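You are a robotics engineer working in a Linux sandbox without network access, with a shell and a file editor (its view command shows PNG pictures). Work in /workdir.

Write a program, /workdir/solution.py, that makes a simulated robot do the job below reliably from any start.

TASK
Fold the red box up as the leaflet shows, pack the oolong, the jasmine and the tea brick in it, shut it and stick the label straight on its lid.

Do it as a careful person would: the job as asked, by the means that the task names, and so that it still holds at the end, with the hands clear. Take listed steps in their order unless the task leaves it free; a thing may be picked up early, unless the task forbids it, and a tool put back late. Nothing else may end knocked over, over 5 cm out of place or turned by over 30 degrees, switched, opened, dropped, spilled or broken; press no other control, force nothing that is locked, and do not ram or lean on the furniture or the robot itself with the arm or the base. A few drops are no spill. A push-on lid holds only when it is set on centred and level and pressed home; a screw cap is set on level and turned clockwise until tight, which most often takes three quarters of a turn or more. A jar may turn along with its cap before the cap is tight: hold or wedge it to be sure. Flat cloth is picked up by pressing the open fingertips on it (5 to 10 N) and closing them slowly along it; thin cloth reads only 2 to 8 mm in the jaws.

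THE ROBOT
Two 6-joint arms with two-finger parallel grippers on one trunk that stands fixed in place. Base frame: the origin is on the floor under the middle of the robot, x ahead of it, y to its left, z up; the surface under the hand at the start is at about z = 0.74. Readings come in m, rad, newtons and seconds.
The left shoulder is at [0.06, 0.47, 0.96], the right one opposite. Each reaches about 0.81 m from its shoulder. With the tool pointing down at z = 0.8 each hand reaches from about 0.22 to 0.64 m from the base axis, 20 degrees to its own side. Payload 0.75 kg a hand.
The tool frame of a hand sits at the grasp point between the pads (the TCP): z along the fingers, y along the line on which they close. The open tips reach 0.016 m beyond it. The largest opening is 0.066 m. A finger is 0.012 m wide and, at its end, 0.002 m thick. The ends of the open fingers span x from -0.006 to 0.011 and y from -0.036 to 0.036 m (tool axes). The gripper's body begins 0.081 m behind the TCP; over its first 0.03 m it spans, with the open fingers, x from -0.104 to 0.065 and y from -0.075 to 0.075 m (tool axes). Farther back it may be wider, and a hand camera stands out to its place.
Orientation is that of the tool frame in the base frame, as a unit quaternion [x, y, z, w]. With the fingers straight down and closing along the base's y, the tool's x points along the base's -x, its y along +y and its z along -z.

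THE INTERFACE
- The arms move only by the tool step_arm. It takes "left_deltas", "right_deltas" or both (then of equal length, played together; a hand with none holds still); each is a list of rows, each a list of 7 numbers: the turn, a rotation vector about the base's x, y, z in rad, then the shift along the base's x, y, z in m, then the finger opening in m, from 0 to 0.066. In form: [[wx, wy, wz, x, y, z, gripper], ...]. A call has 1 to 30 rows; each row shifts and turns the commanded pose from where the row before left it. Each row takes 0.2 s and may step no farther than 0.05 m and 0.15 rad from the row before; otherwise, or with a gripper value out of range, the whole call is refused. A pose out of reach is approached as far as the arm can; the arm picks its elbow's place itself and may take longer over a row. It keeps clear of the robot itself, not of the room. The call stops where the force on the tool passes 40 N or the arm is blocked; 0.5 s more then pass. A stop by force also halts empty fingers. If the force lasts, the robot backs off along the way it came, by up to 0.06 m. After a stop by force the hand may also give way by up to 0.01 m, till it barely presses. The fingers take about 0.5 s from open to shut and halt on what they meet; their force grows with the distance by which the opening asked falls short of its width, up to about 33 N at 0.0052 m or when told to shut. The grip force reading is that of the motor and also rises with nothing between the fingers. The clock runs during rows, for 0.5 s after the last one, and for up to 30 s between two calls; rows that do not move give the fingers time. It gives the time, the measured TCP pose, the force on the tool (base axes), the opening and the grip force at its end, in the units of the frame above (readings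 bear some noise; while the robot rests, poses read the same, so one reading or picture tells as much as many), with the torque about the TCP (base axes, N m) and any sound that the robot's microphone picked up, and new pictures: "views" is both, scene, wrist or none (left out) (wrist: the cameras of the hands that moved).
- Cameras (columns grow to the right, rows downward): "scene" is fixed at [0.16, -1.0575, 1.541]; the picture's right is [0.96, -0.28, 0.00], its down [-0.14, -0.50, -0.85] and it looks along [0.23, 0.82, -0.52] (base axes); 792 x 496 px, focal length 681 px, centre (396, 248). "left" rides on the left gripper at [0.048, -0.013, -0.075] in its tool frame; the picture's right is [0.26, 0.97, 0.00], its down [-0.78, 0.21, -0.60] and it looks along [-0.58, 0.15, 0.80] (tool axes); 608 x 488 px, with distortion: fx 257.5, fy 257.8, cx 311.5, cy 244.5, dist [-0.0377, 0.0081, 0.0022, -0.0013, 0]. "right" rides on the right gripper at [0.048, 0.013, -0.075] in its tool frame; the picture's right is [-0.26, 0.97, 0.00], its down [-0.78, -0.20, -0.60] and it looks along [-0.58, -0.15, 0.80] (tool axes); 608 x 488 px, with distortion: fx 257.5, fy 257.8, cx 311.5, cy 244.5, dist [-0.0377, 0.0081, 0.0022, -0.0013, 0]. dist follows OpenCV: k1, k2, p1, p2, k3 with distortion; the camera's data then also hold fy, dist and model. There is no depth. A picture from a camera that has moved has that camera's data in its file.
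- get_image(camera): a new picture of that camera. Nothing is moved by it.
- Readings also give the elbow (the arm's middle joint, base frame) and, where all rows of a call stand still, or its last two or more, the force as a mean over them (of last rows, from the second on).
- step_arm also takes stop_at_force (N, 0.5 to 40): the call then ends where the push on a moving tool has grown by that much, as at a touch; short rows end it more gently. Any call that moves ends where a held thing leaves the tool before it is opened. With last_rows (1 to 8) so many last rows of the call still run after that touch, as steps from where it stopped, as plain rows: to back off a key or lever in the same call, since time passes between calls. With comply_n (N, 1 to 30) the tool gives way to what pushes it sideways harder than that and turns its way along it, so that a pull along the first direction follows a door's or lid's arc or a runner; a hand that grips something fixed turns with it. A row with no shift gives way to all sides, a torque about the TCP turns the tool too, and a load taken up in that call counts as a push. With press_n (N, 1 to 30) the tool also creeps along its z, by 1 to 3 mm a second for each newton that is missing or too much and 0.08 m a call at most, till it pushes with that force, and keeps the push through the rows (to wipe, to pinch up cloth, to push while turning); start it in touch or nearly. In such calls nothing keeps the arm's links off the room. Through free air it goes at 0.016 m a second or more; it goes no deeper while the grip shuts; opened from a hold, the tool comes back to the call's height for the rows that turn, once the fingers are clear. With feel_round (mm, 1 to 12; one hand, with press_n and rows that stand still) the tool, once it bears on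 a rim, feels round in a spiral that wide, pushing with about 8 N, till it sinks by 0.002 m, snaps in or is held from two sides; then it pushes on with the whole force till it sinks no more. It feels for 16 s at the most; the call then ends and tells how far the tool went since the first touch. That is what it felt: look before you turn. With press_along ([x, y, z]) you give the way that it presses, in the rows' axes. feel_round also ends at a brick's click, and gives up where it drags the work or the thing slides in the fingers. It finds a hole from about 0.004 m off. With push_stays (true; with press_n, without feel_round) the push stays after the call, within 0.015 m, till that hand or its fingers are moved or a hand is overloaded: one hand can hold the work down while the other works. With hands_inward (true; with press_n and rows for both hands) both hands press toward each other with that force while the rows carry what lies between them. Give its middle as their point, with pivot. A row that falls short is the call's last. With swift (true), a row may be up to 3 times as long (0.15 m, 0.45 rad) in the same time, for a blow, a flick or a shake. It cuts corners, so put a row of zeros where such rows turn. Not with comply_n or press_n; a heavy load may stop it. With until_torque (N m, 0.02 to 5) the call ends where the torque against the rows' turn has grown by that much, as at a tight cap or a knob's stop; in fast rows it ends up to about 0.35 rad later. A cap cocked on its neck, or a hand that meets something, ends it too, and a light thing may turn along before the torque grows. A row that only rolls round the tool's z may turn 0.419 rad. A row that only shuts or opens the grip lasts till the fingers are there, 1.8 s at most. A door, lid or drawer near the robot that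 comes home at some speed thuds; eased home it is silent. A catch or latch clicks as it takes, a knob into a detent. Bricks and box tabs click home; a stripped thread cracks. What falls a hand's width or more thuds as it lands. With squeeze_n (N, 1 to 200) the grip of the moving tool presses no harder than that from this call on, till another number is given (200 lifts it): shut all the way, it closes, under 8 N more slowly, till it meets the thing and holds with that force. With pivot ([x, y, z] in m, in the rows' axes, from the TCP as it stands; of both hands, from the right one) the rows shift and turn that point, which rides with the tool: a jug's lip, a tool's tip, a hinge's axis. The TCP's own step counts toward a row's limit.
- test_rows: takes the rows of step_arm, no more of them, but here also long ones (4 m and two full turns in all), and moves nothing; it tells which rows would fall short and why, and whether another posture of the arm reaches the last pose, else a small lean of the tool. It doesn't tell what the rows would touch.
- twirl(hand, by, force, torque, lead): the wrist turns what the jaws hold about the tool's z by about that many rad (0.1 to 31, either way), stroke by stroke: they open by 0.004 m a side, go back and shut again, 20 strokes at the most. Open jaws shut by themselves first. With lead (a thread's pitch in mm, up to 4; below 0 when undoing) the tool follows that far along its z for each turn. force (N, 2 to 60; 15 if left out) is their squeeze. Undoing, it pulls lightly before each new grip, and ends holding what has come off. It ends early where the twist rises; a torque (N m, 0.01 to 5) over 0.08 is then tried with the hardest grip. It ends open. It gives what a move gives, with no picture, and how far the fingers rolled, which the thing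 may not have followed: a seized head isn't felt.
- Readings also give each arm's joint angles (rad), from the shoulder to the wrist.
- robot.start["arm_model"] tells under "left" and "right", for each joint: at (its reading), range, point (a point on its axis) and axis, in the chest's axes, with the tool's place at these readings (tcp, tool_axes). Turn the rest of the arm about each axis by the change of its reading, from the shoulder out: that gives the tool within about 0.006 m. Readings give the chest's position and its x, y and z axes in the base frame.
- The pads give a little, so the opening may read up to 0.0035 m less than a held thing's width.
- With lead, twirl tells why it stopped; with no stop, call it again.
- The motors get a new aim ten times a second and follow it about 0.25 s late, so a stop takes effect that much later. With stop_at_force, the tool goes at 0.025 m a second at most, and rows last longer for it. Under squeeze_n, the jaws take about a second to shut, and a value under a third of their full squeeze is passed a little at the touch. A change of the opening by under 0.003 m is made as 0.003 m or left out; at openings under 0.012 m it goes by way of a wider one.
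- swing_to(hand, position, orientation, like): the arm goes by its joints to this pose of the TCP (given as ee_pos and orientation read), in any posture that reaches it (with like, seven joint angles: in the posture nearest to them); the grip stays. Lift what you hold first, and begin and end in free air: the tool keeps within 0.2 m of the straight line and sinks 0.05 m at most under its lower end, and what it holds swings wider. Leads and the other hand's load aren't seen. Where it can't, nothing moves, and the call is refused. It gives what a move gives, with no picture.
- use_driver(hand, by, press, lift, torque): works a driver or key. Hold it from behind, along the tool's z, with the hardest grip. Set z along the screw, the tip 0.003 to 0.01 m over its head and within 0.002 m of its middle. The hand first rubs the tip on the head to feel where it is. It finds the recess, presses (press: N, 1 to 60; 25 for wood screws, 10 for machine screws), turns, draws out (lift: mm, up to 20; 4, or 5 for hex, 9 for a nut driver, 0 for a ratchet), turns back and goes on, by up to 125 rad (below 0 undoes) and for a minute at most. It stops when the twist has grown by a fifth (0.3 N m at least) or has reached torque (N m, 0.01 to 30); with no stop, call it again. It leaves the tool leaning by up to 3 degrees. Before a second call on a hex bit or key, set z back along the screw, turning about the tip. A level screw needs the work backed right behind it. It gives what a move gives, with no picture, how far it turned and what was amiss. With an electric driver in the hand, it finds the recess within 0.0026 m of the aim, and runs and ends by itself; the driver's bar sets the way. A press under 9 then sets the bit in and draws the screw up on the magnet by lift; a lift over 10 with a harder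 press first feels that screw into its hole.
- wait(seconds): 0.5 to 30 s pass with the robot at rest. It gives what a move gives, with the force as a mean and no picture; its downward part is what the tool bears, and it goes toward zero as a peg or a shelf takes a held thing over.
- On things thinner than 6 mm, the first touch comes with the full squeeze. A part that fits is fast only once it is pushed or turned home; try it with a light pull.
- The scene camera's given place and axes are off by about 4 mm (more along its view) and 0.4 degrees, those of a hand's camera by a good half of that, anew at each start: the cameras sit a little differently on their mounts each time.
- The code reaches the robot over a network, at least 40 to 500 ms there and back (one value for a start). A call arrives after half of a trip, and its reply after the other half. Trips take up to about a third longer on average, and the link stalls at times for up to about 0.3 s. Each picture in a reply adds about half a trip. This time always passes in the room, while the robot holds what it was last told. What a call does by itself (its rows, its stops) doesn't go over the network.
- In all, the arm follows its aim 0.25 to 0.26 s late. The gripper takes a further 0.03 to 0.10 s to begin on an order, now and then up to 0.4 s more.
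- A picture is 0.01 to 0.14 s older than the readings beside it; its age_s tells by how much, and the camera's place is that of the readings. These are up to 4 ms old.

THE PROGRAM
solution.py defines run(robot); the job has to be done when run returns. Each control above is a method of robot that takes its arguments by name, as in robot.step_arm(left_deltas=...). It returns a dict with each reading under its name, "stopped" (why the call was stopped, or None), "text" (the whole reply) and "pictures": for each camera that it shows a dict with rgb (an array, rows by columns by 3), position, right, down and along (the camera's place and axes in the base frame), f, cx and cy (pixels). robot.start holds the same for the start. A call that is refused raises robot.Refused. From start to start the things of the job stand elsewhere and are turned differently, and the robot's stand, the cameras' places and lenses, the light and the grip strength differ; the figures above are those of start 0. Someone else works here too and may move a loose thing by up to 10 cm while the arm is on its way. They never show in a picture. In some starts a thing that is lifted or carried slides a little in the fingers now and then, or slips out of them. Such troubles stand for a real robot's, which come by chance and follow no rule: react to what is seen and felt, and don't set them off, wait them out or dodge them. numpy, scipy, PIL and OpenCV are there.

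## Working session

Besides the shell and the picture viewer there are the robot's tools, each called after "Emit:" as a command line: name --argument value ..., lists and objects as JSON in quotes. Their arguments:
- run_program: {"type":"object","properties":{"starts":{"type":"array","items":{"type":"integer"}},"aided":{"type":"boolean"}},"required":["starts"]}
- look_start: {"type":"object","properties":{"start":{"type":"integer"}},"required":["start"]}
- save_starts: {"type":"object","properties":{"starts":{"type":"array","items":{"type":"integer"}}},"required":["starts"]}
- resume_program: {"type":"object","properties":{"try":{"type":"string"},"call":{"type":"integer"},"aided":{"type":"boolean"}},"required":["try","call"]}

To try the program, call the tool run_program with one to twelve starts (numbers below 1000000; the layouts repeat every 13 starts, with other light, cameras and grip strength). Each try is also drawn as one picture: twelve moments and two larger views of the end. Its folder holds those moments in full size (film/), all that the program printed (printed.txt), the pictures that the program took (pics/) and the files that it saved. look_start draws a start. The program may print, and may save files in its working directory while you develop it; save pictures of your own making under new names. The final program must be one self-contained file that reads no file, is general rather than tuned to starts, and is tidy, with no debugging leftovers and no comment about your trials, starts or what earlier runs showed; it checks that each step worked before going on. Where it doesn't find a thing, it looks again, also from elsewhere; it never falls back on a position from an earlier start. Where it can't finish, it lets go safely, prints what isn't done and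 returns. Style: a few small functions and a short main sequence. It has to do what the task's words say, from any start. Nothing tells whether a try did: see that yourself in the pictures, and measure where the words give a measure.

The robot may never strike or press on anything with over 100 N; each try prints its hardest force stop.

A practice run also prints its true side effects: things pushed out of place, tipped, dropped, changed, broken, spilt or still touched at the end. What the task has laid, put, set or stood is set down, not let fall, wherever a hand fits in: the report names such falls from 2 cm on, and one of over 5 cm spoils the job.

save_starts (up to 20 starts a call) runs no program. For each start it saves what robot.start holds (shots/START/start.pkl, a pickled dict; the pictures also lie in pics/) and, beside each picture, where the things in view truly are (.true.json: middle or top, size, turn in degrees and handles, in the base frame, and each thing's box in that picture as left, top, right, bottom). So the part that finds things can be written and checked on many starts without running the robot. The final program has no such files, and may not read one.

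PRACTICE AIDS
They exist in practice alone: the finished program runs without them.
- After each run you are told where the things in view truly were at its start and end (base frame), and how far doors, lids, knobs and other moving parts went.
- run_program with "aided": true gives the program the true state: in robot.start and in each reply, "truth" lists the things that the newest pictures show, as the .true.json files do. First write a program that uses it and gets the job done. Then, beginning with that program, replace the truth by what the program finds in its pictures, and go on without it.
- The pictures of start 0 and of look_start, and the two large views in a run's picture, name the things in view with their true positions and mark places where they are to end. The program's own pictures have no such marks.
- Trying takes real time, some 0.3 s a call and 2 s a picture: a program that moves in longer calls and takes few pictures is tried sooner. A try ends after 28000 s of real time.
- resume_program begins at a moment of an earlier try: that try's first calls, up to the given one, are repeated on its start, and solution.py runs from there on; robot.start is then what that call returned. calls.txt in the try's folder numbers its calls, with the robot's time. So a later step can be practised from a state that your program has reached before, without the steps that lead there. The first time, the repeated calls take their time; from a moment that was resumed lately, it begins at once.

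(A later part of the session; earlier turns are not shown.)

```bash
cd /workdir; cat find.py geo.py scan.py shift.py carry.py
```

```text
# ---------------------------------------------------------------- finding things
SIZE={'oolong':(.046,.046,.036),'jasmine':(.046,.046,.036),'tea brick':(.076,.032,.022),'label':(.074,.046,.075)}
CELL=.005
def plan_grid(middle,half,cell):
    return np.stack(np.meshgrid(*[m+cell*np.arange(-round(h/cell),round(h/cell)+1) for m,h in zip(middle,half)],indexing='ij'),-1)
PLAN=plan_grid((.5,0),(.4,.7),CELL)
def plan_view(view,image,plan=PLAN,height=0.):
    """The image as it lies on a level over the table, seen from above, and where the view shows that level."""
    Q=(np.dstack([plan,np.full(plan.shape[:2],TABLE+height)])-view.p)@view.R; px=view.pix(Q)
    shown=(Q[...,2]>.04)&(px>2).all(2)&(px<[view.w-3,view.h-3]).all(2)&(sample(view.hidden,px)==0)
    return sample(image,px)*shown,shown.astype(np.float32)
def mosaic(views,shade,plan=PLAN,height=0.):
    """The mean of a shade over the views that show each place; steep views count most."""
    total,weight=0,1e-4
    for v in views:
        image,shown=plan_view(v,v.shades[shade],plan,height); rise=v.p[2]-TABLE-height
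        steep=(rise**2/(rise**2+((plan-v.p[:2])**2).sum(2))).astype(np.float32)**2
        total,weight=total+image*steep,weight+shown*steep
    return total/weight,weight
def ramp(x,lo,hi): return np.clip((x-lo)/(hi-lo),0,1).astype(np.float32)
def shade(view,inside):
    """How far each pixel is red, green, yellow, pale or wooden, judged against the wood in the same picture."""
    light=np.log(view.im+6); r,g,b=np.moveaxis(light,2,0); lit=view.bright>42
    wooden=lit&(view.redness<.33)&(r>b+.1)&(r>g+.02)&(view.hidden==0)
    r,g,b=np.moveaxis(light-np.median(light[wooden] if wooden.any() else light[0],0),2,0)
    view.shades={'red':ramp(view.redness,.3,.5)*lit,'green':ramp(g-r,.2,.36)*ramp(g-b,-.3,-.15),'yellow':ramp(g-b,.2,.42)*ramp(g-r,.3,.2)*ramp(g-r,-.3,-.15),
                 'pale':ramp(b,.35,.62),'wood':ramp(np.abs(g-r),.12,.06)*ramp(np.abs(g-b),.2,.12)*ramp(np.abs(b),.7,.5)}
    view.shades['oolong']=np.maximum(view.shades['green'],.5*view.shades['pale'])
    view.shades['jasmine']=np.maximum(view.shades['yellow'],.5*view.shades['pale'])
    coloured=np.maximum.reduce([view.shades[name] for name in ('red','green','yellow')])
    view.shades['contents']=inside*(1-view.shades['wood'])
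    view.shades['tea brick']=np.maximum(view.shades['pale'],view.shades['contents']*lit*(1-coloured))
    view.shades['label']=view.shades['pale']
def stamp(outlines,cell,n):
    """Outlines drawn into a square of cells around their origin."""
    m=np.zeros((2*n+1,2*n+1),np.uint8)
    for C in outlines: cv2.fillPoly(m,[np.round((C/cell+n)[:,::-1]*8).astype(np.int32)],255,shift=3)
    return m.astype(np.float32)/255
def slide(image,kernel): return cv2.filter2D(image,-1,kernel/kernel.sum(),borderType=cv2.BORDER_CONSTANT)
def turned(points,yaw): return np.asarray(points)@rz(yaw)[:2,:2].T
def oblong(u0,u1,half): return np.array([(u0,-half),(u1,-half),(u1,half),(u0,half)])
def best_of(scores,plan):
    """The highest score with its place and turn, from a picture of scores for each turn."""
    yaw=max(scores,key=lambda k:scores[k].max())
    return scores[yaw].max(),np.r_[plan.reshape(-1,2)[scores[yaw].argmax()],yaw]
def spot_blank(views):
    red,weight=mosaic(views,'red'); votes=(2*red-1)*np.minimum(weight*5,1)
    return best_of({yaw:slide(votes,stamp([turned(C,yaw) for C in CORNERS.values()],CELL,55)) for yaw in np.radians(range(-180,180,5))},PLAN)
def spot(views,name,plan,allowed=1.,yaws=range(0,180,10)):
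    """Where the top of a thing stands out most from what lies around it."""
    l,w,h=SIZE[name]; cell=plan[1,0,0]-plan[0,0,0]; n=int(.06/cell); rim=.008
    image,weight=mosaic(views,name,plan,h); shown=np.minimum(weight*8,1)
    def contrast(top,inner,outer):
        inside=stamp([top],cell,n); ring=stamp([outer],cell,n)-stamp([inner],cell,n)
        return slide(image*shown,inside)-slide(image*shown,ring)/(slide(shown,ring)+.05)
    if l==w:
        disc=np.array([cs(a) for a in range(0,360,15)])*l/2; middle=plan.mean((0,1))
        smear=np.mean([(v.p[:2]-middle)*h/(v.p[2]-TABLE) for v in views],0) if len(views)<3 else np.zeros(2)
        def outline(disc): return cv2.convexHull(np.vstack([disc,disc+smear]).astype(np.float32))[:,0]
        return best_of({0.:contrast(disc,outline(disc),outline(disc*(1+2*rim/l)))*allowed},plan)
    red=mosaic(views,'red',plan,h)[0]*shown; scores={}; end=l/2-.008*(name=='tea brick')
    for yaw in np.radians(yaws):
        top=turned(oblong(-end,end,w/2),yaw)
        scores[yaw]=contrast(top,top,turned(oblong(-end-rim,end+rim,w/2+rim),yaw))*allowed
        if end<l/2: scores[yaw]*=.75+.25*slide(red,stamp([turned(oblong(k*end,k*l/2,w/2),yaw) for k in (1,-1)],cell,n))
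    return best_of(scores,plan)
def spot_closely(views,name,place,reach=.02):
    """The same on a fine grid around a place."""
    if reach>.02: place=spot(views,name,plan_grid(place[:2],(reach+.05,)*2,.003))[1]
    plan=plan_grid(place[:2],(.07,.07),.001)
    return spot(views,name,plan,np.abs(plan-place[:2]).max(2)<.02,np.degrees(place[2])+np.arange(-12,13,1.5))
def map_table(views):
    """The table's near edge, its free top and the foot of the leaflet."""
    wood,red,pale=(mosaic(views,name)[0] for name in ('wood','red','pale')); y=PLAN[0,:,1]
    edge=PLAN[np.argmax(np.median(np.maximum(wood,red)[:,np.abs(y)<.4],1)>.5),0,0]
    sheet=cv2.morphologyEx(((pale>.55)&(PLAN[...,0]>edge+.2)&(np.abs(y)<.4)).astype(np.uint8),cv2.MORPH_OPEN,np.ones((1,9)))
    count,parts,stats,_=cv2.connectedComponentsWithStats(sheet); foot=np.zeros((0,2))
    if count>1:
        sheet=parts==1+stats[1:,cv2.CC_STAT_AREA].argmax(); columns=np.flatnonzero(sheet.any(0))
        foot=PLAN[sheet.argmax(0)[columns],columns]
    top=cv2.morphologyEx((np.maximum(wood,red)>.5).astype(np.uint8),cv2.MORPH_CLOSE,np.ones((17,17)))
    return edge,(top>0)&(PLAN[...,0]>edge)&(np.abs(y)<.62),foot
def crease_pose(a,heel,out,cam,skew,angle,width,lift=0.,grip=None,push=0.):
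    """One fingertip at heel, the other one width away on a panel that has risen by angle."""
    out,cam=np.array(out,float),np.array(cam,float); c,s=cs(angle); ck,sk=cs(skew)
    span=out*c+UP*s; normal=UP*c-out*s
    point=np.array([*heel,2.6+lift])+span*width/2+normal*4.7*abs(sk)
    return a.pose(point,normal*ck+cam*sk,cam,width/1000 if grip is None else grip,(0,0,-push))
def astride(a,panel,ang,point,slant,cam,grip,away=0.,push=(0,0,0)):
    """The fingers on either face of a panel, the tips at point, the hand lying in its plane."""
    R,t=panel_poses(ang)[panel]; c,s=cs(slant); back=R@[c,s,0]
    return a.pose(R@[*point,0]+t*1000+UP*1.3+back*away,back,cam*(R@[-s,c,0]),grip,push)
def ear_pose(a,v,wall,ear,grip,away=0.,push=(0,0,0),slant=28,point=(112,78)):
    name,panel=('back','bearR') if v>0 else ('front','fearR')
    return astride(a,panel,{name:wall,panel:ear},(point[0],v*point[1]),v*slant,-v,grip,away,push)
def att(az,tilt,roll):
    """A hand's back and camera directions: it leans by tilt toward az; at roll 0 the camera is on its low side."""
    M=rz(np.radians(az))@ry(np.radians(tilt))@rz(np.radians(roll))
    return M[:,2],M[:,0]
def hold_pose(a,u,v,lean,lift=0.,push=0.):
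    return a.pose((u,v,5+lift),*att(*lean),.004,(0,0,-push))
def ear_point(v,ear,clear=5.5,r=33,z=18):
    c,s=cs(ear)
    return (90+r*c+clear*s,v*(54-r*s+clear*c),z)
def mix(a,b,f): return np.add(a,np.subtract(b,a)*np.clip(f,0,1))
def ear_poses(a,v,angles,P):
    out=[]
    for t in angles:
        c,s=cs(t)
        out.append(a.pose(ear_point(v,t,z=P[0]),*att(*mix(P[1:4],P[4:7],t/146)),0.,(-s,-v*c,0)))
    return out
def side_pose(a,u,z,tilt,width,tip=0):
    """Across the side wall, leaning outward by tilt; u and z place the outer fingertip if tip is 1."""
    c,s=cs(tilt); d=-tip*width/2
    return a.pose((u+c*d,-22,z-s*d),(s,-.1,c),(.1*s,1,.1*c),width/1000)
def side_grip(a,outer,top,inner,width=0,r=28):
    R,t=panel_poses({'outerR':outer,'topR':top,'innerR':inner})['innerR']; u,_,z=R[:,0]*(151+r)+t*1000
    return side_pose(a,u,z+1.3,90-outer-top-inner,width)
CATCH=((208,6,46),(193,6,42),(186,13,36),(176,21,28),(164,27,18),(155,29,12))
RAISE=((0,0,84),(30,3,55),(60,5,30,0,25),(88,5,13,0,22))
EAR_LEAN={1:(22,-5,37,124,-8,42,82),-1:(26,10,35,60,10,40,78)}
def lid_pose(a,wall,grip,away=0.,push=0.): return astride(a,'lid',{'back':wall},(68,138),28,-1,grip,away,(0,0,-push))
def rim_pose(a,wall,grip,away=0.,push=0.): return astride(a,'front',{'front':wall},(55,-88),-90,1,grip,away,(0,0,-push))
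def poke_pose(a,u,z,push=0.):
    """A fingertip inside the box at u and z, reaching across to the far side wall."""
    c,s=cs(45)
    return a.pose((3*c-u,-18,z-3*s),(s,0,c),(0,1,0),.006,(-push,0,0))
def fork_pose(a,u,z,lean=66,push=(0,0,0),width=44,roll=36):
    """From outside: the lower fingertip at u and z on the side wall, the upper finger over its ridge."""
    (c,s),(cr,sr)=cs(lean),cs(roll); low,v=np.array([c,0,-s]),np.array([0,1.,0])
    return a.pose(np.array([u,-20,z])-(cr*low-sr*v)*width/2,(s,0,c),cr*v+sr*low,width/1000,push)
FORK=((175,36,54),(150,36,54),(125,37,54),(105,38,48),(95,38,44))
POKE=((50,75),(50,40),(54,26),(60,19),(66,17))
def flap_poses(a,panel,point,angles,leans,ang={},clear=5.5):
    """Closed fingertips that push a flap round by its printed face; the hand's attitude goes through leans."""
    out=[]; leans=np.array(leans,float)
    for t in angles:
        R,o=panel_poses({'back':90,**ang,panel:t})[panel]
        lean=[np.interp(t,np.linspace(0,146,len(leans)),k) for k in leans.T]
        out.append(a.pose(R@[*point,-clear]+o*1000+UP*1.3,*att(*lean),0.,R[:,2]))
    return out
WING_LEAN=((10,68,90),(-40,68,130))
TUCK_LEAN=((-55,19,45),(-95,37,160))
def tuck_grip(a,grip,away=0.,push=0.):
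    R,o=panel_poses({'back':90,'tuck':68})['tuck']; back=att(-62,62,0)[0]; back=unit(back-R[:,2]*(back@R[:,2])*.6)
    return a.pose(R@[25,230,0]+o*1000+UP*1.3+back*away,back,np.cross(back,-R[:,2]),grip,(0,0,-push))
def corner_pose(a,lid,width=28,steep=33,slant=15,away=0.,push=0.):
    """Astride a wing's crease: one fingertip on the lid, the other one on the wing."""
    R,o=panel_poses({'back':90,'lid':lid})['lid']; (c,s),(ck,sk)=cs(steep),cs(slant)
    back,across=R@[c*ck,sk,-s*ck],R@[s,0,c]
    return a.pose(R@[62,174,-1.3]+o*1000+UP*1.3+across*width/2+back*away,back,np.cross(across,back),width/1000,(0,0,-push))
def edge_pose(a,lid,tuck,steep,away=0.,push=0.,inset=26):
    """Astride the tuck flap's crease: one fingertip on the lid, the other one where it bends the flap to tuck."""
    R,o=panel_poses({'back':90,'lid':lid})['lid']; (c,s),(ct,st),(ck,sk)=cs(steep),cs(tuck),cs(np.interp(lid,(25,60),(24,10)))
    width=min((1.3+inset*st-1.3*ct)/max(-cs(tuck+steep)[0],.1),62); back,across=R@[sk,c*ck,-s*ck],R@[0,s,c]
    return a.pose(R@[-12,202-inset,-1.3]+o*1000+UP*1.3+across*width/2+back*away,back,(1,0,0),width/1000,(0,0,-push))
def held_pose(xy,z,toward,grip,lean=20):
    """The grasp of a thing that stands at xy; the hand leans toward that bearing, its camera on top."""
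    c,s=cs(lean); out=np.array([np.cos(toward),np.sin(toward),0]); back=UP*c+out*s
    return np.array([*xy[:2],TABLE+z])-out*s*.006,frame(-back,UP*s-out*c),grip
SLOTS={'oolong':(42,-15),'jasmine':(3,20),'tea brick':(-45,3)}
def clamp_pose(a,u,z=25,push=0.): return a.pose((u,-5,z),*att(0,55,280),0.,(-push,0,0))
def stop_pose(a,gap=0.): return a.pose((12,56.5+gap,38),*att(*STOP),0.)
STOP=(26,49,91)
def label_pose(place,z,pitch,grip,away=0.,depth=.008):
    """Fingers over and under the near edge of a label that lies at place (x, y, turn)."""
    M=rz(place[2]); c,s=cs(pitch); ahead=M@[0,c,-s]
    return np.array([*place[:2],TABLE+z])+M@[0,depth-.023,0]-ahead*away,frame(ahead,M@[-1,0,0]),grip
def press_pose(a,u,v,z,push=0.,grip=0.): return a.pose((u,v,z),*att(*PRESS),grip,(0,0,-push))
PRESS=(18,30,170)
def shifted(pose,by): return (pose[0]+by,*pose[1:3])
def backed(pose,d): return shifted(pose,-pose[1][:,2]*d)
def raised(pose,d): return shifted(pose,UP*d)
def opened(pose,grip): return (*pose[:2],grip)
def homeward(a,xy): return np.array([.06-xy[0],.47*a.side-xy[1],0])
def finger_pose(a,xy,z,grip=OPEN,push=(0,0,0)):
    """Fingertips over xy; the farther off it is, the more the hand leans toward its shoulder."""
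    home=homeward(a,xy); lean=np.interp(np.linalg.norm(home),(.5,.6,.68,.72,.745),(12,22,36,46,54)); c,s=cs(lean)
    return np.array([*xy[:2],TABLE+z]),frame(-UP*c-unit(home)*s,mix((-1,0,0),unit(home),(lean-25)/20)),grip,np.array(push,float)
def gaze_pose(a,x,y,z,ahead,inward,roll): return np.array([x,y*a.side,z]),frame([ahead,-a.side*inward,-1],[-np.cos(roll),a.side*np.sin(roll),0]),OPEN
def front_slant(a):
    """How far the hand on the front ear may slant without its back meeting the robot's platform."""
    return np.interp(a.at(230,-171,0)[0],(.193,.223),(-4,6))
def low_pose(a,v,wall,grip,away=0.):
    slant=15 if v>0 else front_slant(a)
    return ear_pose(a,v,wall,46-wall/12,grip,away,slant=slant,point=(113,80))
OVER=((56,22),(75,13),(90,5),(105,-5),(120,-14),(135,-21),(149,-27))
def high_pose(a,v,wall,grip,away=0.,push=0.): return ear_pose(a,v,wall,np.interp(wall,*zip(*OVER)),grip,away,(0,0,-push),34 if v>0 else 27,(116,84))
# ---------------------------------------------------------------- looking round
LOOKOUTS=((.42,.14,.98,.35,.1,0),(.44,.36,.98,.35,0,0),(.27,.42,.98,-.1,0,0))
FURTHER=((.3,.2,1.,0,.2,1.),(.5,.25,1.02,.5,0,1.),(.35,.52,1.,.2,0,-.8))
CLOSE_LOOKS=((-.1,.14,.92,0,.1,.3),(-.04,.13,.87,.2,.5,1.5),(-.15,.13,.87,.6,.1,.5),(0,.15,.87,-.3,.4,1.3),(-.06,.2,.87,.1,.9,2.2))
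TOP=plan_grid((.5,0),(.32,.6),.004)
def block(place,lo,hi): return grid(lo,hi,.015)@rz(place[2]).T+[place[0],place[1],TABLE]
def note(g,name,place):
    """Remember where a thing stands, also as something to keep clear of."""
    g.things[name]=place; l,w,h=SIZE[name]
    g.fixed[name]=block(place,(-l/2,-w/2,h if name=='label' else h/2),(l/2,w/2,h))
    if name=='label': g.fixed['feeder']=block(place,(-.06,0,.03),(.06,.12,.08))
def tour(g,stations):
    views=[]
    for station in stations:
        g.move({a:gaze_pose(a,*station) for a in g.arms},step=.045,joint=True)
        views+=[g.look(a) for a in g.arms]
    return views+[g.look()]
def refresh(g,views):
    for v in views: v.p,v.R=g.camera(v,g.x)
    return views
def find_blank(g):
    """Find the flat box, and tune the arms' and cameras' places by its outline. Returns the views taken."""
    views=[g.look(a) for a in g.arms]
    for v in views: g.fit_fingers(v)
    for stations in (LOOKOUTS,FURTHER):
        views+=tour(g,stations); score,box=spot_blank(refresh(g,views))
        if score>.4: break
    else: raise Failed('no flat red box is in sight')
    g.x[36:]=box; g.P[36:,36:]=np.diag([.012,.012,.06])**2
    for v in views[::-1]: g.track(v)
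    x,y=np.clip(centred(g.x[36:])[:2],(.37,-.04),(.45,.06))
    for dx,dy,*rest in CLOSE_LOOKS:
        g.move({a:gaze_pose(a,x+dx,a.side*y+dy,*rest) for a in g.arms},step=.04,joint=True)
< truncated lines 222-263 >
...   if score<.3: raise Failed('the box is not to be seen')
    g.x[36:]=box; g.ang.update(ang); g.loosen(.004,.03)
    for v in views: g.track(v,{n:4 for n in free})
    return score
def locate(g,*arms,**free): return fit(g,[g.look(a) for a in arms or g.arms],**free)
def stand_back(g,**free):
    """Take both hands away, find the box anew and measure the given folds."""
    rest(g,*g.arms); locate(g,**free)
    return [g.ang[name] for name in free]
def in_place(g,*arms):
    """Whether the box still stands where it was last seen."""
    return g.match([g.look(a) for a in arms],g.x[36:],g.ang)>.45
def see(g,*arms,**free):
    """Refine the box's place and the given folds from close by; fails if the box has been moved."""
    views=[g.look(a) for a in arms]; g.loosen(.005,.02)
    if g.match(views,g.x[36:],g.ang)<.55:
        was=g.x[36:38].copy(); fit(g,views,**free)
        if np.linalg.norm(g.x[36:38]-was)>.02: raise Failed('the box has moved')
    else:
        for v in views: g.track(v,free)
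    return g.match(refresh(g,views),g.x[36:],g.ang)
# ---------------------------------------------------------------- sliding the box
PIVOT=np.array([0,.04])
OUTLINE=np.vstack(list(CORNERS.values()))-PIVOT
WORK_ZONE=np.vstack([grid((-.345,-.065),(.345,.065),.02),grid((-.28,-.135),(.28,.145),.02),grid((-.14,.14),(.14,.25),.02)])
SOLID=np.array([p for _,_,_,poly in PANELS.values() for p in grid((-200,-100),(200,250),6) if cv2.pointPolygonTest(np.float32(poly),tuple(p),True)>15])/1000-PIVOT
def centred(box): return np.r_[box[:2]+turned(PIVOT,box[2]),box[2]]
def footprint(state): return state[:2]+turned(OUTLINE,state[2])
def room_map(g):
    """How far each place on the table is from what must not be pushed."""
    points=np.vstack([p[:,:2] for name,p in g.fixed.items() if name not in SIZE])
    return np.minimum(KDTree(points).query(PLAN)[0],PLAN[...,0]-.16).astype(np.float32)
def clearance(room,states): return sample(room,(np.array([footprint(s) for s in states])-PLAN[0,0])[...,::-1]/CELL).min(1)
def work_place(g,margin,turn):
    """Where both hands reach all of the box, with its front on the table and room for the lid and the hands."""
    room=room_map(g); feeder=g.fixed['feeder']
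    def cost(box):
        x,y,_=box; beside=np.abs(feeder[np.abs(feeder[:,0]-x)<.08,1]-y).min(initial=1)
        return (abs(x-.368)+abs(y-.032-.5*(x-.368))+10*max(0,g.edge+margin-x)+2*max(0,.33-beside)
                +10*max(0,.015-clearance(room,[centred(box)])[0]))
    return min(grid((.345,.02,turn),(.42,.056,turn),.005),key=cost)
def between(a,b): return np.linspace(a,b,int(np.linalg.norm(b[:2]-a[:2])/.012+abs(b[2]-a[2])/.1)+2)
def slide_plan(g):
    """Places of the blank's middle, with its turn, by way of which it gets to the work place untouched."""
    room=room_map(g); start,goal=centred(g.x[36:]),centred(g.goal); short=wrap(goal[2]-start[2])
    want=min(.02,*clearance(room,[start,goal]))-.002; plans=[]
    for turn in (short,short-2*np.pi*np.sign(short))[:1+(abs(short)>1.5)]:
        end=np.r_[goal[:2],start[2]+turn]; plans.append([start,end])
        for via in grid((max(.38,g.edge+.09),-.04),(.47,.1),.02):
            plans+=[[start,*(np.r_[via,start[2]+f*turn] for f in shares),end] for shares in ((0,),(.25,),(.5,),(.75,),(1,),(0,1),(.2,.8))]
    def cost(knots):
        legs=np.abs(np.diff(knots,axis=0)); states=np.vstack([between(*leg) for leg in zip(knots,knots[1:])])
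        return legs[:,:2].sum()+.1*np.ceil(legs[:,2]+.01).sum()+30*max(0,want-clearance(room,states).min())
    return min(plans,key=cost)
def pull_poses(a,track,z,grip): return [finger_pose(a,track[0],z+.07,grip),*(finger_pose(a,xy,z+.003,grip) for xy in track)]
def pull(g,tracks,z,grip,push):
    """Press the fingertips on something of height z and take it along, each hand on its own track."""
    def pose(a,xy,lift,force=(0,0,0)): return finger_pose(a,xy,z+lift,grip,force)
    g.move({a:pose(a,track[0],.011) for a,track in tracks.items()},step=.015)
    g.move({a:pose(a,track[0],.003,-UP*push) for a,track in tracks.items()},free=False,hold=1)
    g.move({a:[pose(a,q,.003,push*np.r_[.35*unit(q-p+1e-9),-1]) for p,q in zip(track,track[1:])] for a,track in tracks.items()},free=False,hold=1)
    ends={a:a.tip()[0] for a in tracks}
    g.move({a:[pose(a,p,lift) for lift in (.005,.06)] for a,p in ends.items()},free=False,step=.012)
def slide_tracks(g,start,end):
    """For each hand the way of a place on the blank that is well away from its slits and edges."""
    spots=turned(SOLID,(start[2]+end[2])/2); near=np.clip(.47-max(start[0],end[0]),-.035,0); tracks={}
    for a in g.arms:
        spot=SOLID[np.linalg.norm(spots-(near,.1*a.side),axis=1).argmin()]
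        tracks[a]=[s[:2]+turned(spot,s[2]) for s in between(start,end)]
    return tracks
def slide_blank(g,start,end):
    """One stroke with a fingertip of each hand on either side of the blank's middle."""
    tracks=slide_tracks(g,start,end)
    for a,track in tracks.items():
        over,*way=pull_poses(a,track,.002,0); travel(g,a,over,way)
    locate(g)
    if np.linalg.norm(centred(g.x[36:])[:2]-start[:2])>.015: return
    pull(g,tracks,.002,0,8)
    g.x[36:]=*(end[:2]-turned(PIVOT,end[2])),wrap(end[2])
def misplaced(g,shift,turn):
    off=g.x[36:]-g.goal
    return np.linalg.norm(off[:2])>shift or abs(wrap(off[2]))>np.radians(turn)
def make_way(g):
    """Put aside the tea that stands where the box slides or the hands work; returns the way for the box."""
    for _ in range(4):
        knots=slide_plan(g)
        swept=np.vstack([footprint(s) for leg in zip(knots,knots[1:]) for s in between(*leg)])
        if not clear_away(g,np.vstack([swept,g.goal[:2]+turned(WORK_ZONE,g.goal[2])])): return knots
        stand_back(g)
    raise Failed('the tea cannot be got out of the way')
def place_blank(g):
    for stroke in range(14):
        start,end=make_way(g)[:2]
        if not misplaced(g,.008+.0007*stroke,3+.2*stroke): return
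        attempt(g,lambda:slide_blank(g,start,start+(end-start)/np.ceil(abs(end[2]-start[2])+.01))); stand_back(g)
    raise Failed('the blank does not slide to where the hands can fold it')
# ---------------------------------------------------------------- carrying the tea
def hand_for(g,name): return g.left if g.things[name][1]>-.15 else g.right
def grip_height(name): return .008 if name=='tea brick' else .022
def nearest(points,others): return KDTree(np.asarray(others)[:,:2]).query(np.asarray(points)[:,:2])[0]
def in_box(g,xy): return bool((np.abs(g.local(np.r_[xy[:2],0])[:2])<(68,36)).all())
def look_again(g,name,views,reach):
    """Find a thing near where it was; returns how far off it is, or None if it is not to be seen."""
    old=g.things[name]; plan=plan_grid(old[:2],(reach+.05,)*2,.003)
    score,place=spot(views,name,plan,apart(g,name,plan)&(np.abs(plan-old[:2]).max(2)<reach))
    if score<(.6 if name=='label' else .5 if name=='tea brick' else .27): return None
    place=spot_closely(views,name,place)[1]; place[2]=old[2]+wrap(2*(place[2]-old[2]))/2
    note(g,name,place)
    return np.linalg.norm(place[:2]-old[:2])
def seek(g,a,name):
    """Look for a thing from above its last place, then all over the table."""
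    x=g.things[name]; xy=x[:2]+homeward(a,x)[:2]*max(0,1-.5/np.linalg.norm(homeward(a,x))); views=[]
    b=g.other(a)
    if np.linalg.norm(b.tip()[0][:2]-xy)<.3: travel(g,b,gaze_pose(b,*LOOKOUTS[1]))
    for d in (-.04,.04):
        travel(g,a,finger_pose(a,xy+(0,d),.22)); views.append(g.look(a))
    if look_again(g,name,views,.14) is not None: return
    for b in g.arms: travel(g,b,gaze_pose(b,*LOOKOUTS[0]))
    for stations in (LOOKOUTS,FURTHER):
        views+=tour(g,stations)
        if find_thing(g,views,name): g.things[name][2]=x[2]+wrap(2*(g.things[name][2]-x[2]))/2; return
    raise Failed(f'the {name} is not to be found')
def come_over(g,a,name,poses,slack):
    """Bring the hand to the first pose, over a thing; says whether that is still where it was."""
    was=g.things[name]
    def stayed(): return np.linalg.norm((g.things[name]-was)*(1,1,.06*(name=='tea brick')))<slack
    travel(g,a,poses[0],poses[1:])
    if look_again(g,name,[g.look(a)],.05) is None:
        seek(g,a,name)
        if stayed(): travel(g,a,poses[0],poses[1:])
    return stayed()
def carry_poses(g,name,to,toward,bearing,lean,wide=False):
    """From over the thing to where it is set down; into the box by way of its side, if wide in a bow round its lid."""
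    start=g.things[name]; z=grip_height(name); a=hand_for(g,name); inside=in_box(g,to)
    via=a.at(160,-35,0) if inside else to; track=[(start,toward),*[(a.at(280,-20,0),toward+wrap(bearing-toward)/3)]*wide,(via,bearing)]
    crowd=np.vstack([p for n,p in g.fixed.items() if n!=name])
    passed=np.vstack([np.linspace(p[:2],q[:2],20) for (p,_),(q,_) in zip(track,track[1:])])
    lift=.014 if nearest(passed,crowd).min()>.055 else .046
    way=[(start,.055,toward,OPEN),(start,0,toward,OPEN),*((xy,lift,b,0) for xy,b in track)]
    way+=[(via,.067,bearing,0),(to,.067,bearing,0),(to,CARD-.001,bearing,0)] if inside else [(to,-.001,bearing,0)]
    return [held_pose(xy,z+up,b,grip,lean) for xy,up,b,grip in way]
def choose_grasp(g,name,to,bearings,leans):
    """The best margin for carrying a thing, and the bearings and lean of the hand that give it."""
    a=hand_for(g,name); points=np.vstack([box_points(g,g.ang),*(p for n,p in g.fixed.items() if n!=name)])
    towards=g.things[name][2]+np.radians(range(0,360,180 if name=='tea brick' else 20))
    def margin(poses,width): return min(merit(a,poses,points,width),25)
    grasps=[(margin(carry_poses(g,name,to,t,t,lean)[:2],OPEN),t,lean) for t in towards for lean in leans]
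    grasps=sorted(grasps,key=lambda k:3*np.abs(wrap(k[1]-np.array(bearings))).min()-min(k[0],16))[:12]
    options=[(m,(t,b,lean,wide)) for m,t,lean in grasps for b in bearings for wide in {False,in_box(g,to)}]
    options=[(min(m,margin(carry_poses(g,name,to,*grasp),SIZE[name][1])),m,grasp) for m,grasp in options]
    return max(options,key=lambda o:o[0]+.2*o[1]-abs(wrap(o[2][1]-o[2][0]))-o[2][3])[::2]
def convey(g,a,poses,step):
    if not .017<a.width<.051: raise Failed('the tea is not in the hand')
    g.move({a:poses},free=False,step=step)
def carry(g,name,to,grasp):
    """Take a thing up and set it down at to. Returns False if it or the box has moved, or it has slipped."""
    a=hand_for(g,name); poses=carry_poses(g,name,to,*grasp); turn=g.things[name][2]; inside=in_box(g,to)
    if not come_over(g,a,name,poses,.02): return False
    poses=carry_poses(g,name,to,grasp[0]+(g.things[name][2]-turn)*(name=='tea brick'),*grasp[1:]); place,last=np.r_[to[:2],grasp[1]],poses[-1]
    try:
        g.move({a:poses[:2]},step=.012); g.settle(a)
        g.move({a:opened(poses[1],0)},free=False,hold=4,squeeze_n=25); a.load=.045
        convey(g,a,poses[2:3],.012); convey(g,a,poses[3:-1],.02); g.settle(a,.002)
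        gone=inside and not in_place(g,g.other(a))
        if gone:
            convey(g,a,[poses[-3],*(raised(pose,.04) for pose in poses[-5:1:-1])],.02)
            place,last=g.things[name],opened(poses[1],0)
        convey(g,a,[last],.01)
    except Failed:
        if a.load: g.things[name]=np.r_[a.tip()[0][:2],g.things[name][2]]
        back_off(g,a); stand_back(g); seek(g,a,name)
        return False
    loose=opened(last,a.width+.008); a.load=0
    g.move({a:loose},free=False,hold=2,squeeze_n=200); g.move({a:raised(loose,.06)},step=.015)
    note(g,name,place); g.move({a:opened(raised(loose,.075),OPEN)})
    if gone or inside and not in_place(g,g.other(a)): stand_back(g); seek(g,a,name); return False
    if look_again(g,name,[g.look(a)],.03) is None: seek(g,a,name)
    return True
def back_off(g,a):
    """Stop pushing, let go, draw the fingers back and rise."""
    p,R=a.tip(); a.load=0; back=np.maximum(-R[:,2],(-1,-1,0))
    with suppress(Failed):
        g.move({a:(p,R,min(a.width+.025,OPEN))},free=False,hold=3,squeeze_n=200)
        for out,up in ((.05,.06),(.03,.07),(0,.07),(.07,0)):
            way=[(p+back*out,R),(p+back*out+UP*up,R)]
            if a.follow(a.aim,[(p,R),*way]) is not None: return g.move({a:way},free=False,step=.015)
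def parking(g,name,zone):
    """The nearest bare place within easy reach, out of the zone and away from all else."""
    a=hand_for(g,name); places=PLAN[::2,::2][cv2.erode(g.free.astype(np.uint8),np.ones((19,19)))[::2,::2]>0]
    reach=np.linalg.norm(places-(.06,.47*a.side),axis=1); crowd=np.vstack([p for n,p in g.fixed.items() if n!=name])
    margin=np.minimum.reduce([.14-np.abs(reach-.38),nearest(places,zone)-.022-np.hypot(*SIZE[name][:2])/2,nearest(places,crowd)-.06])
    if margin.max()<0: raise Failed(f'there is no room to put the {name} aside')
    return places[(np.linalg.norm(places-g.things[name][:2],axis=1)-20*np.minimum(margin,.02)).argmin()]
def fetch(g,name,zone):
    """Make a thing easier to grasp: move its neighbour away, or else draw it nearer under the fingertips."""
    a=hand_for(g,name); x=g.things[name]; home=unit(homeward(a,x))[:2]; along=turned((.02,0),x[2])*(name=='tea brick')
    track=[x[:2]+along*np.sign(along@home)+home*d for d in np.arange(0,.13,.012)]
    for other in unpacked(g):
        if other!=name and nearest(track,g.fixed[other]).min()<.06: return park(g,other,np.vstack([zone,track]),False)
    if come_over(g,a,name,pull_poses(a,track,SIZE[name][2],.012),.012):
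        pull(g,{a:track},SIZE[name][2],.012,5); note(g,name,np.r_[x[:2]+track[-1]-track[0],x[2]]); seek(g,a,name)
def park(g,name,zone,may_fetch=True):
    for _ in range(6):
        to=parking(g,name,zone); margin,grasp=choose_grasp(g,name,to,np.radians((30,60,90,120,210,240,270,300) if name=='tea brick' else range(0,360,45)),(0,20,35,45))
        if margin<2 and may_fetch: fetch(g,name,zone)
        elif carry(g,name,to,grasp): return
    raise Failed(f'the {name} cannot be put aside')
def clear_away(g,zone):
    """Put aside what stands in the zone; says whether anything did."""
    names=[name for name in unpacked(g) if nearest(g.fixed[name],zone).min()<.02]
    for name in sorted(names,key=lambda name:g.things[name][0]):
        if nearest(g.fixed[name],zone).min()<.02: park(g,name,zone)
    return bool(names)
def unpacked(g): return [name for name in SLOTS if name in g.fixed]
def pack(g,name):
    zone=g.goal[:2]+turned(grid((-.29,-.1),(.29,.2),.02),g.goal[2])
    for _ in range(9):
        if in_box(g,g.things[name]):
            del g.fixed[name]
            return
        centre_box(g); a=hand_for(g,name); rest(g,g.other(a))
        travel(g,a,held_pose(g.at(*SLOTS[name]),.1,g.x[38]-np.pi/2,OPEN)); locate(g,a)
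        if misplaced(g,.03,10): stand_back(g); continue
        to=g.at(*SLOTS[name]); margin,grasp=choose_grasp(g,name,to,[g.x[38]-np.pi/2],(20,25))
        if margin<2: park(g,name,zone)
        else: carry(g,name,to,grasp)
    raise Failed(f'the {name} does not go into the box')
def pack_tea(g):
    g.filled=True
    for name in unpacked(g): pack(g,name)
    stand_back(g)
```

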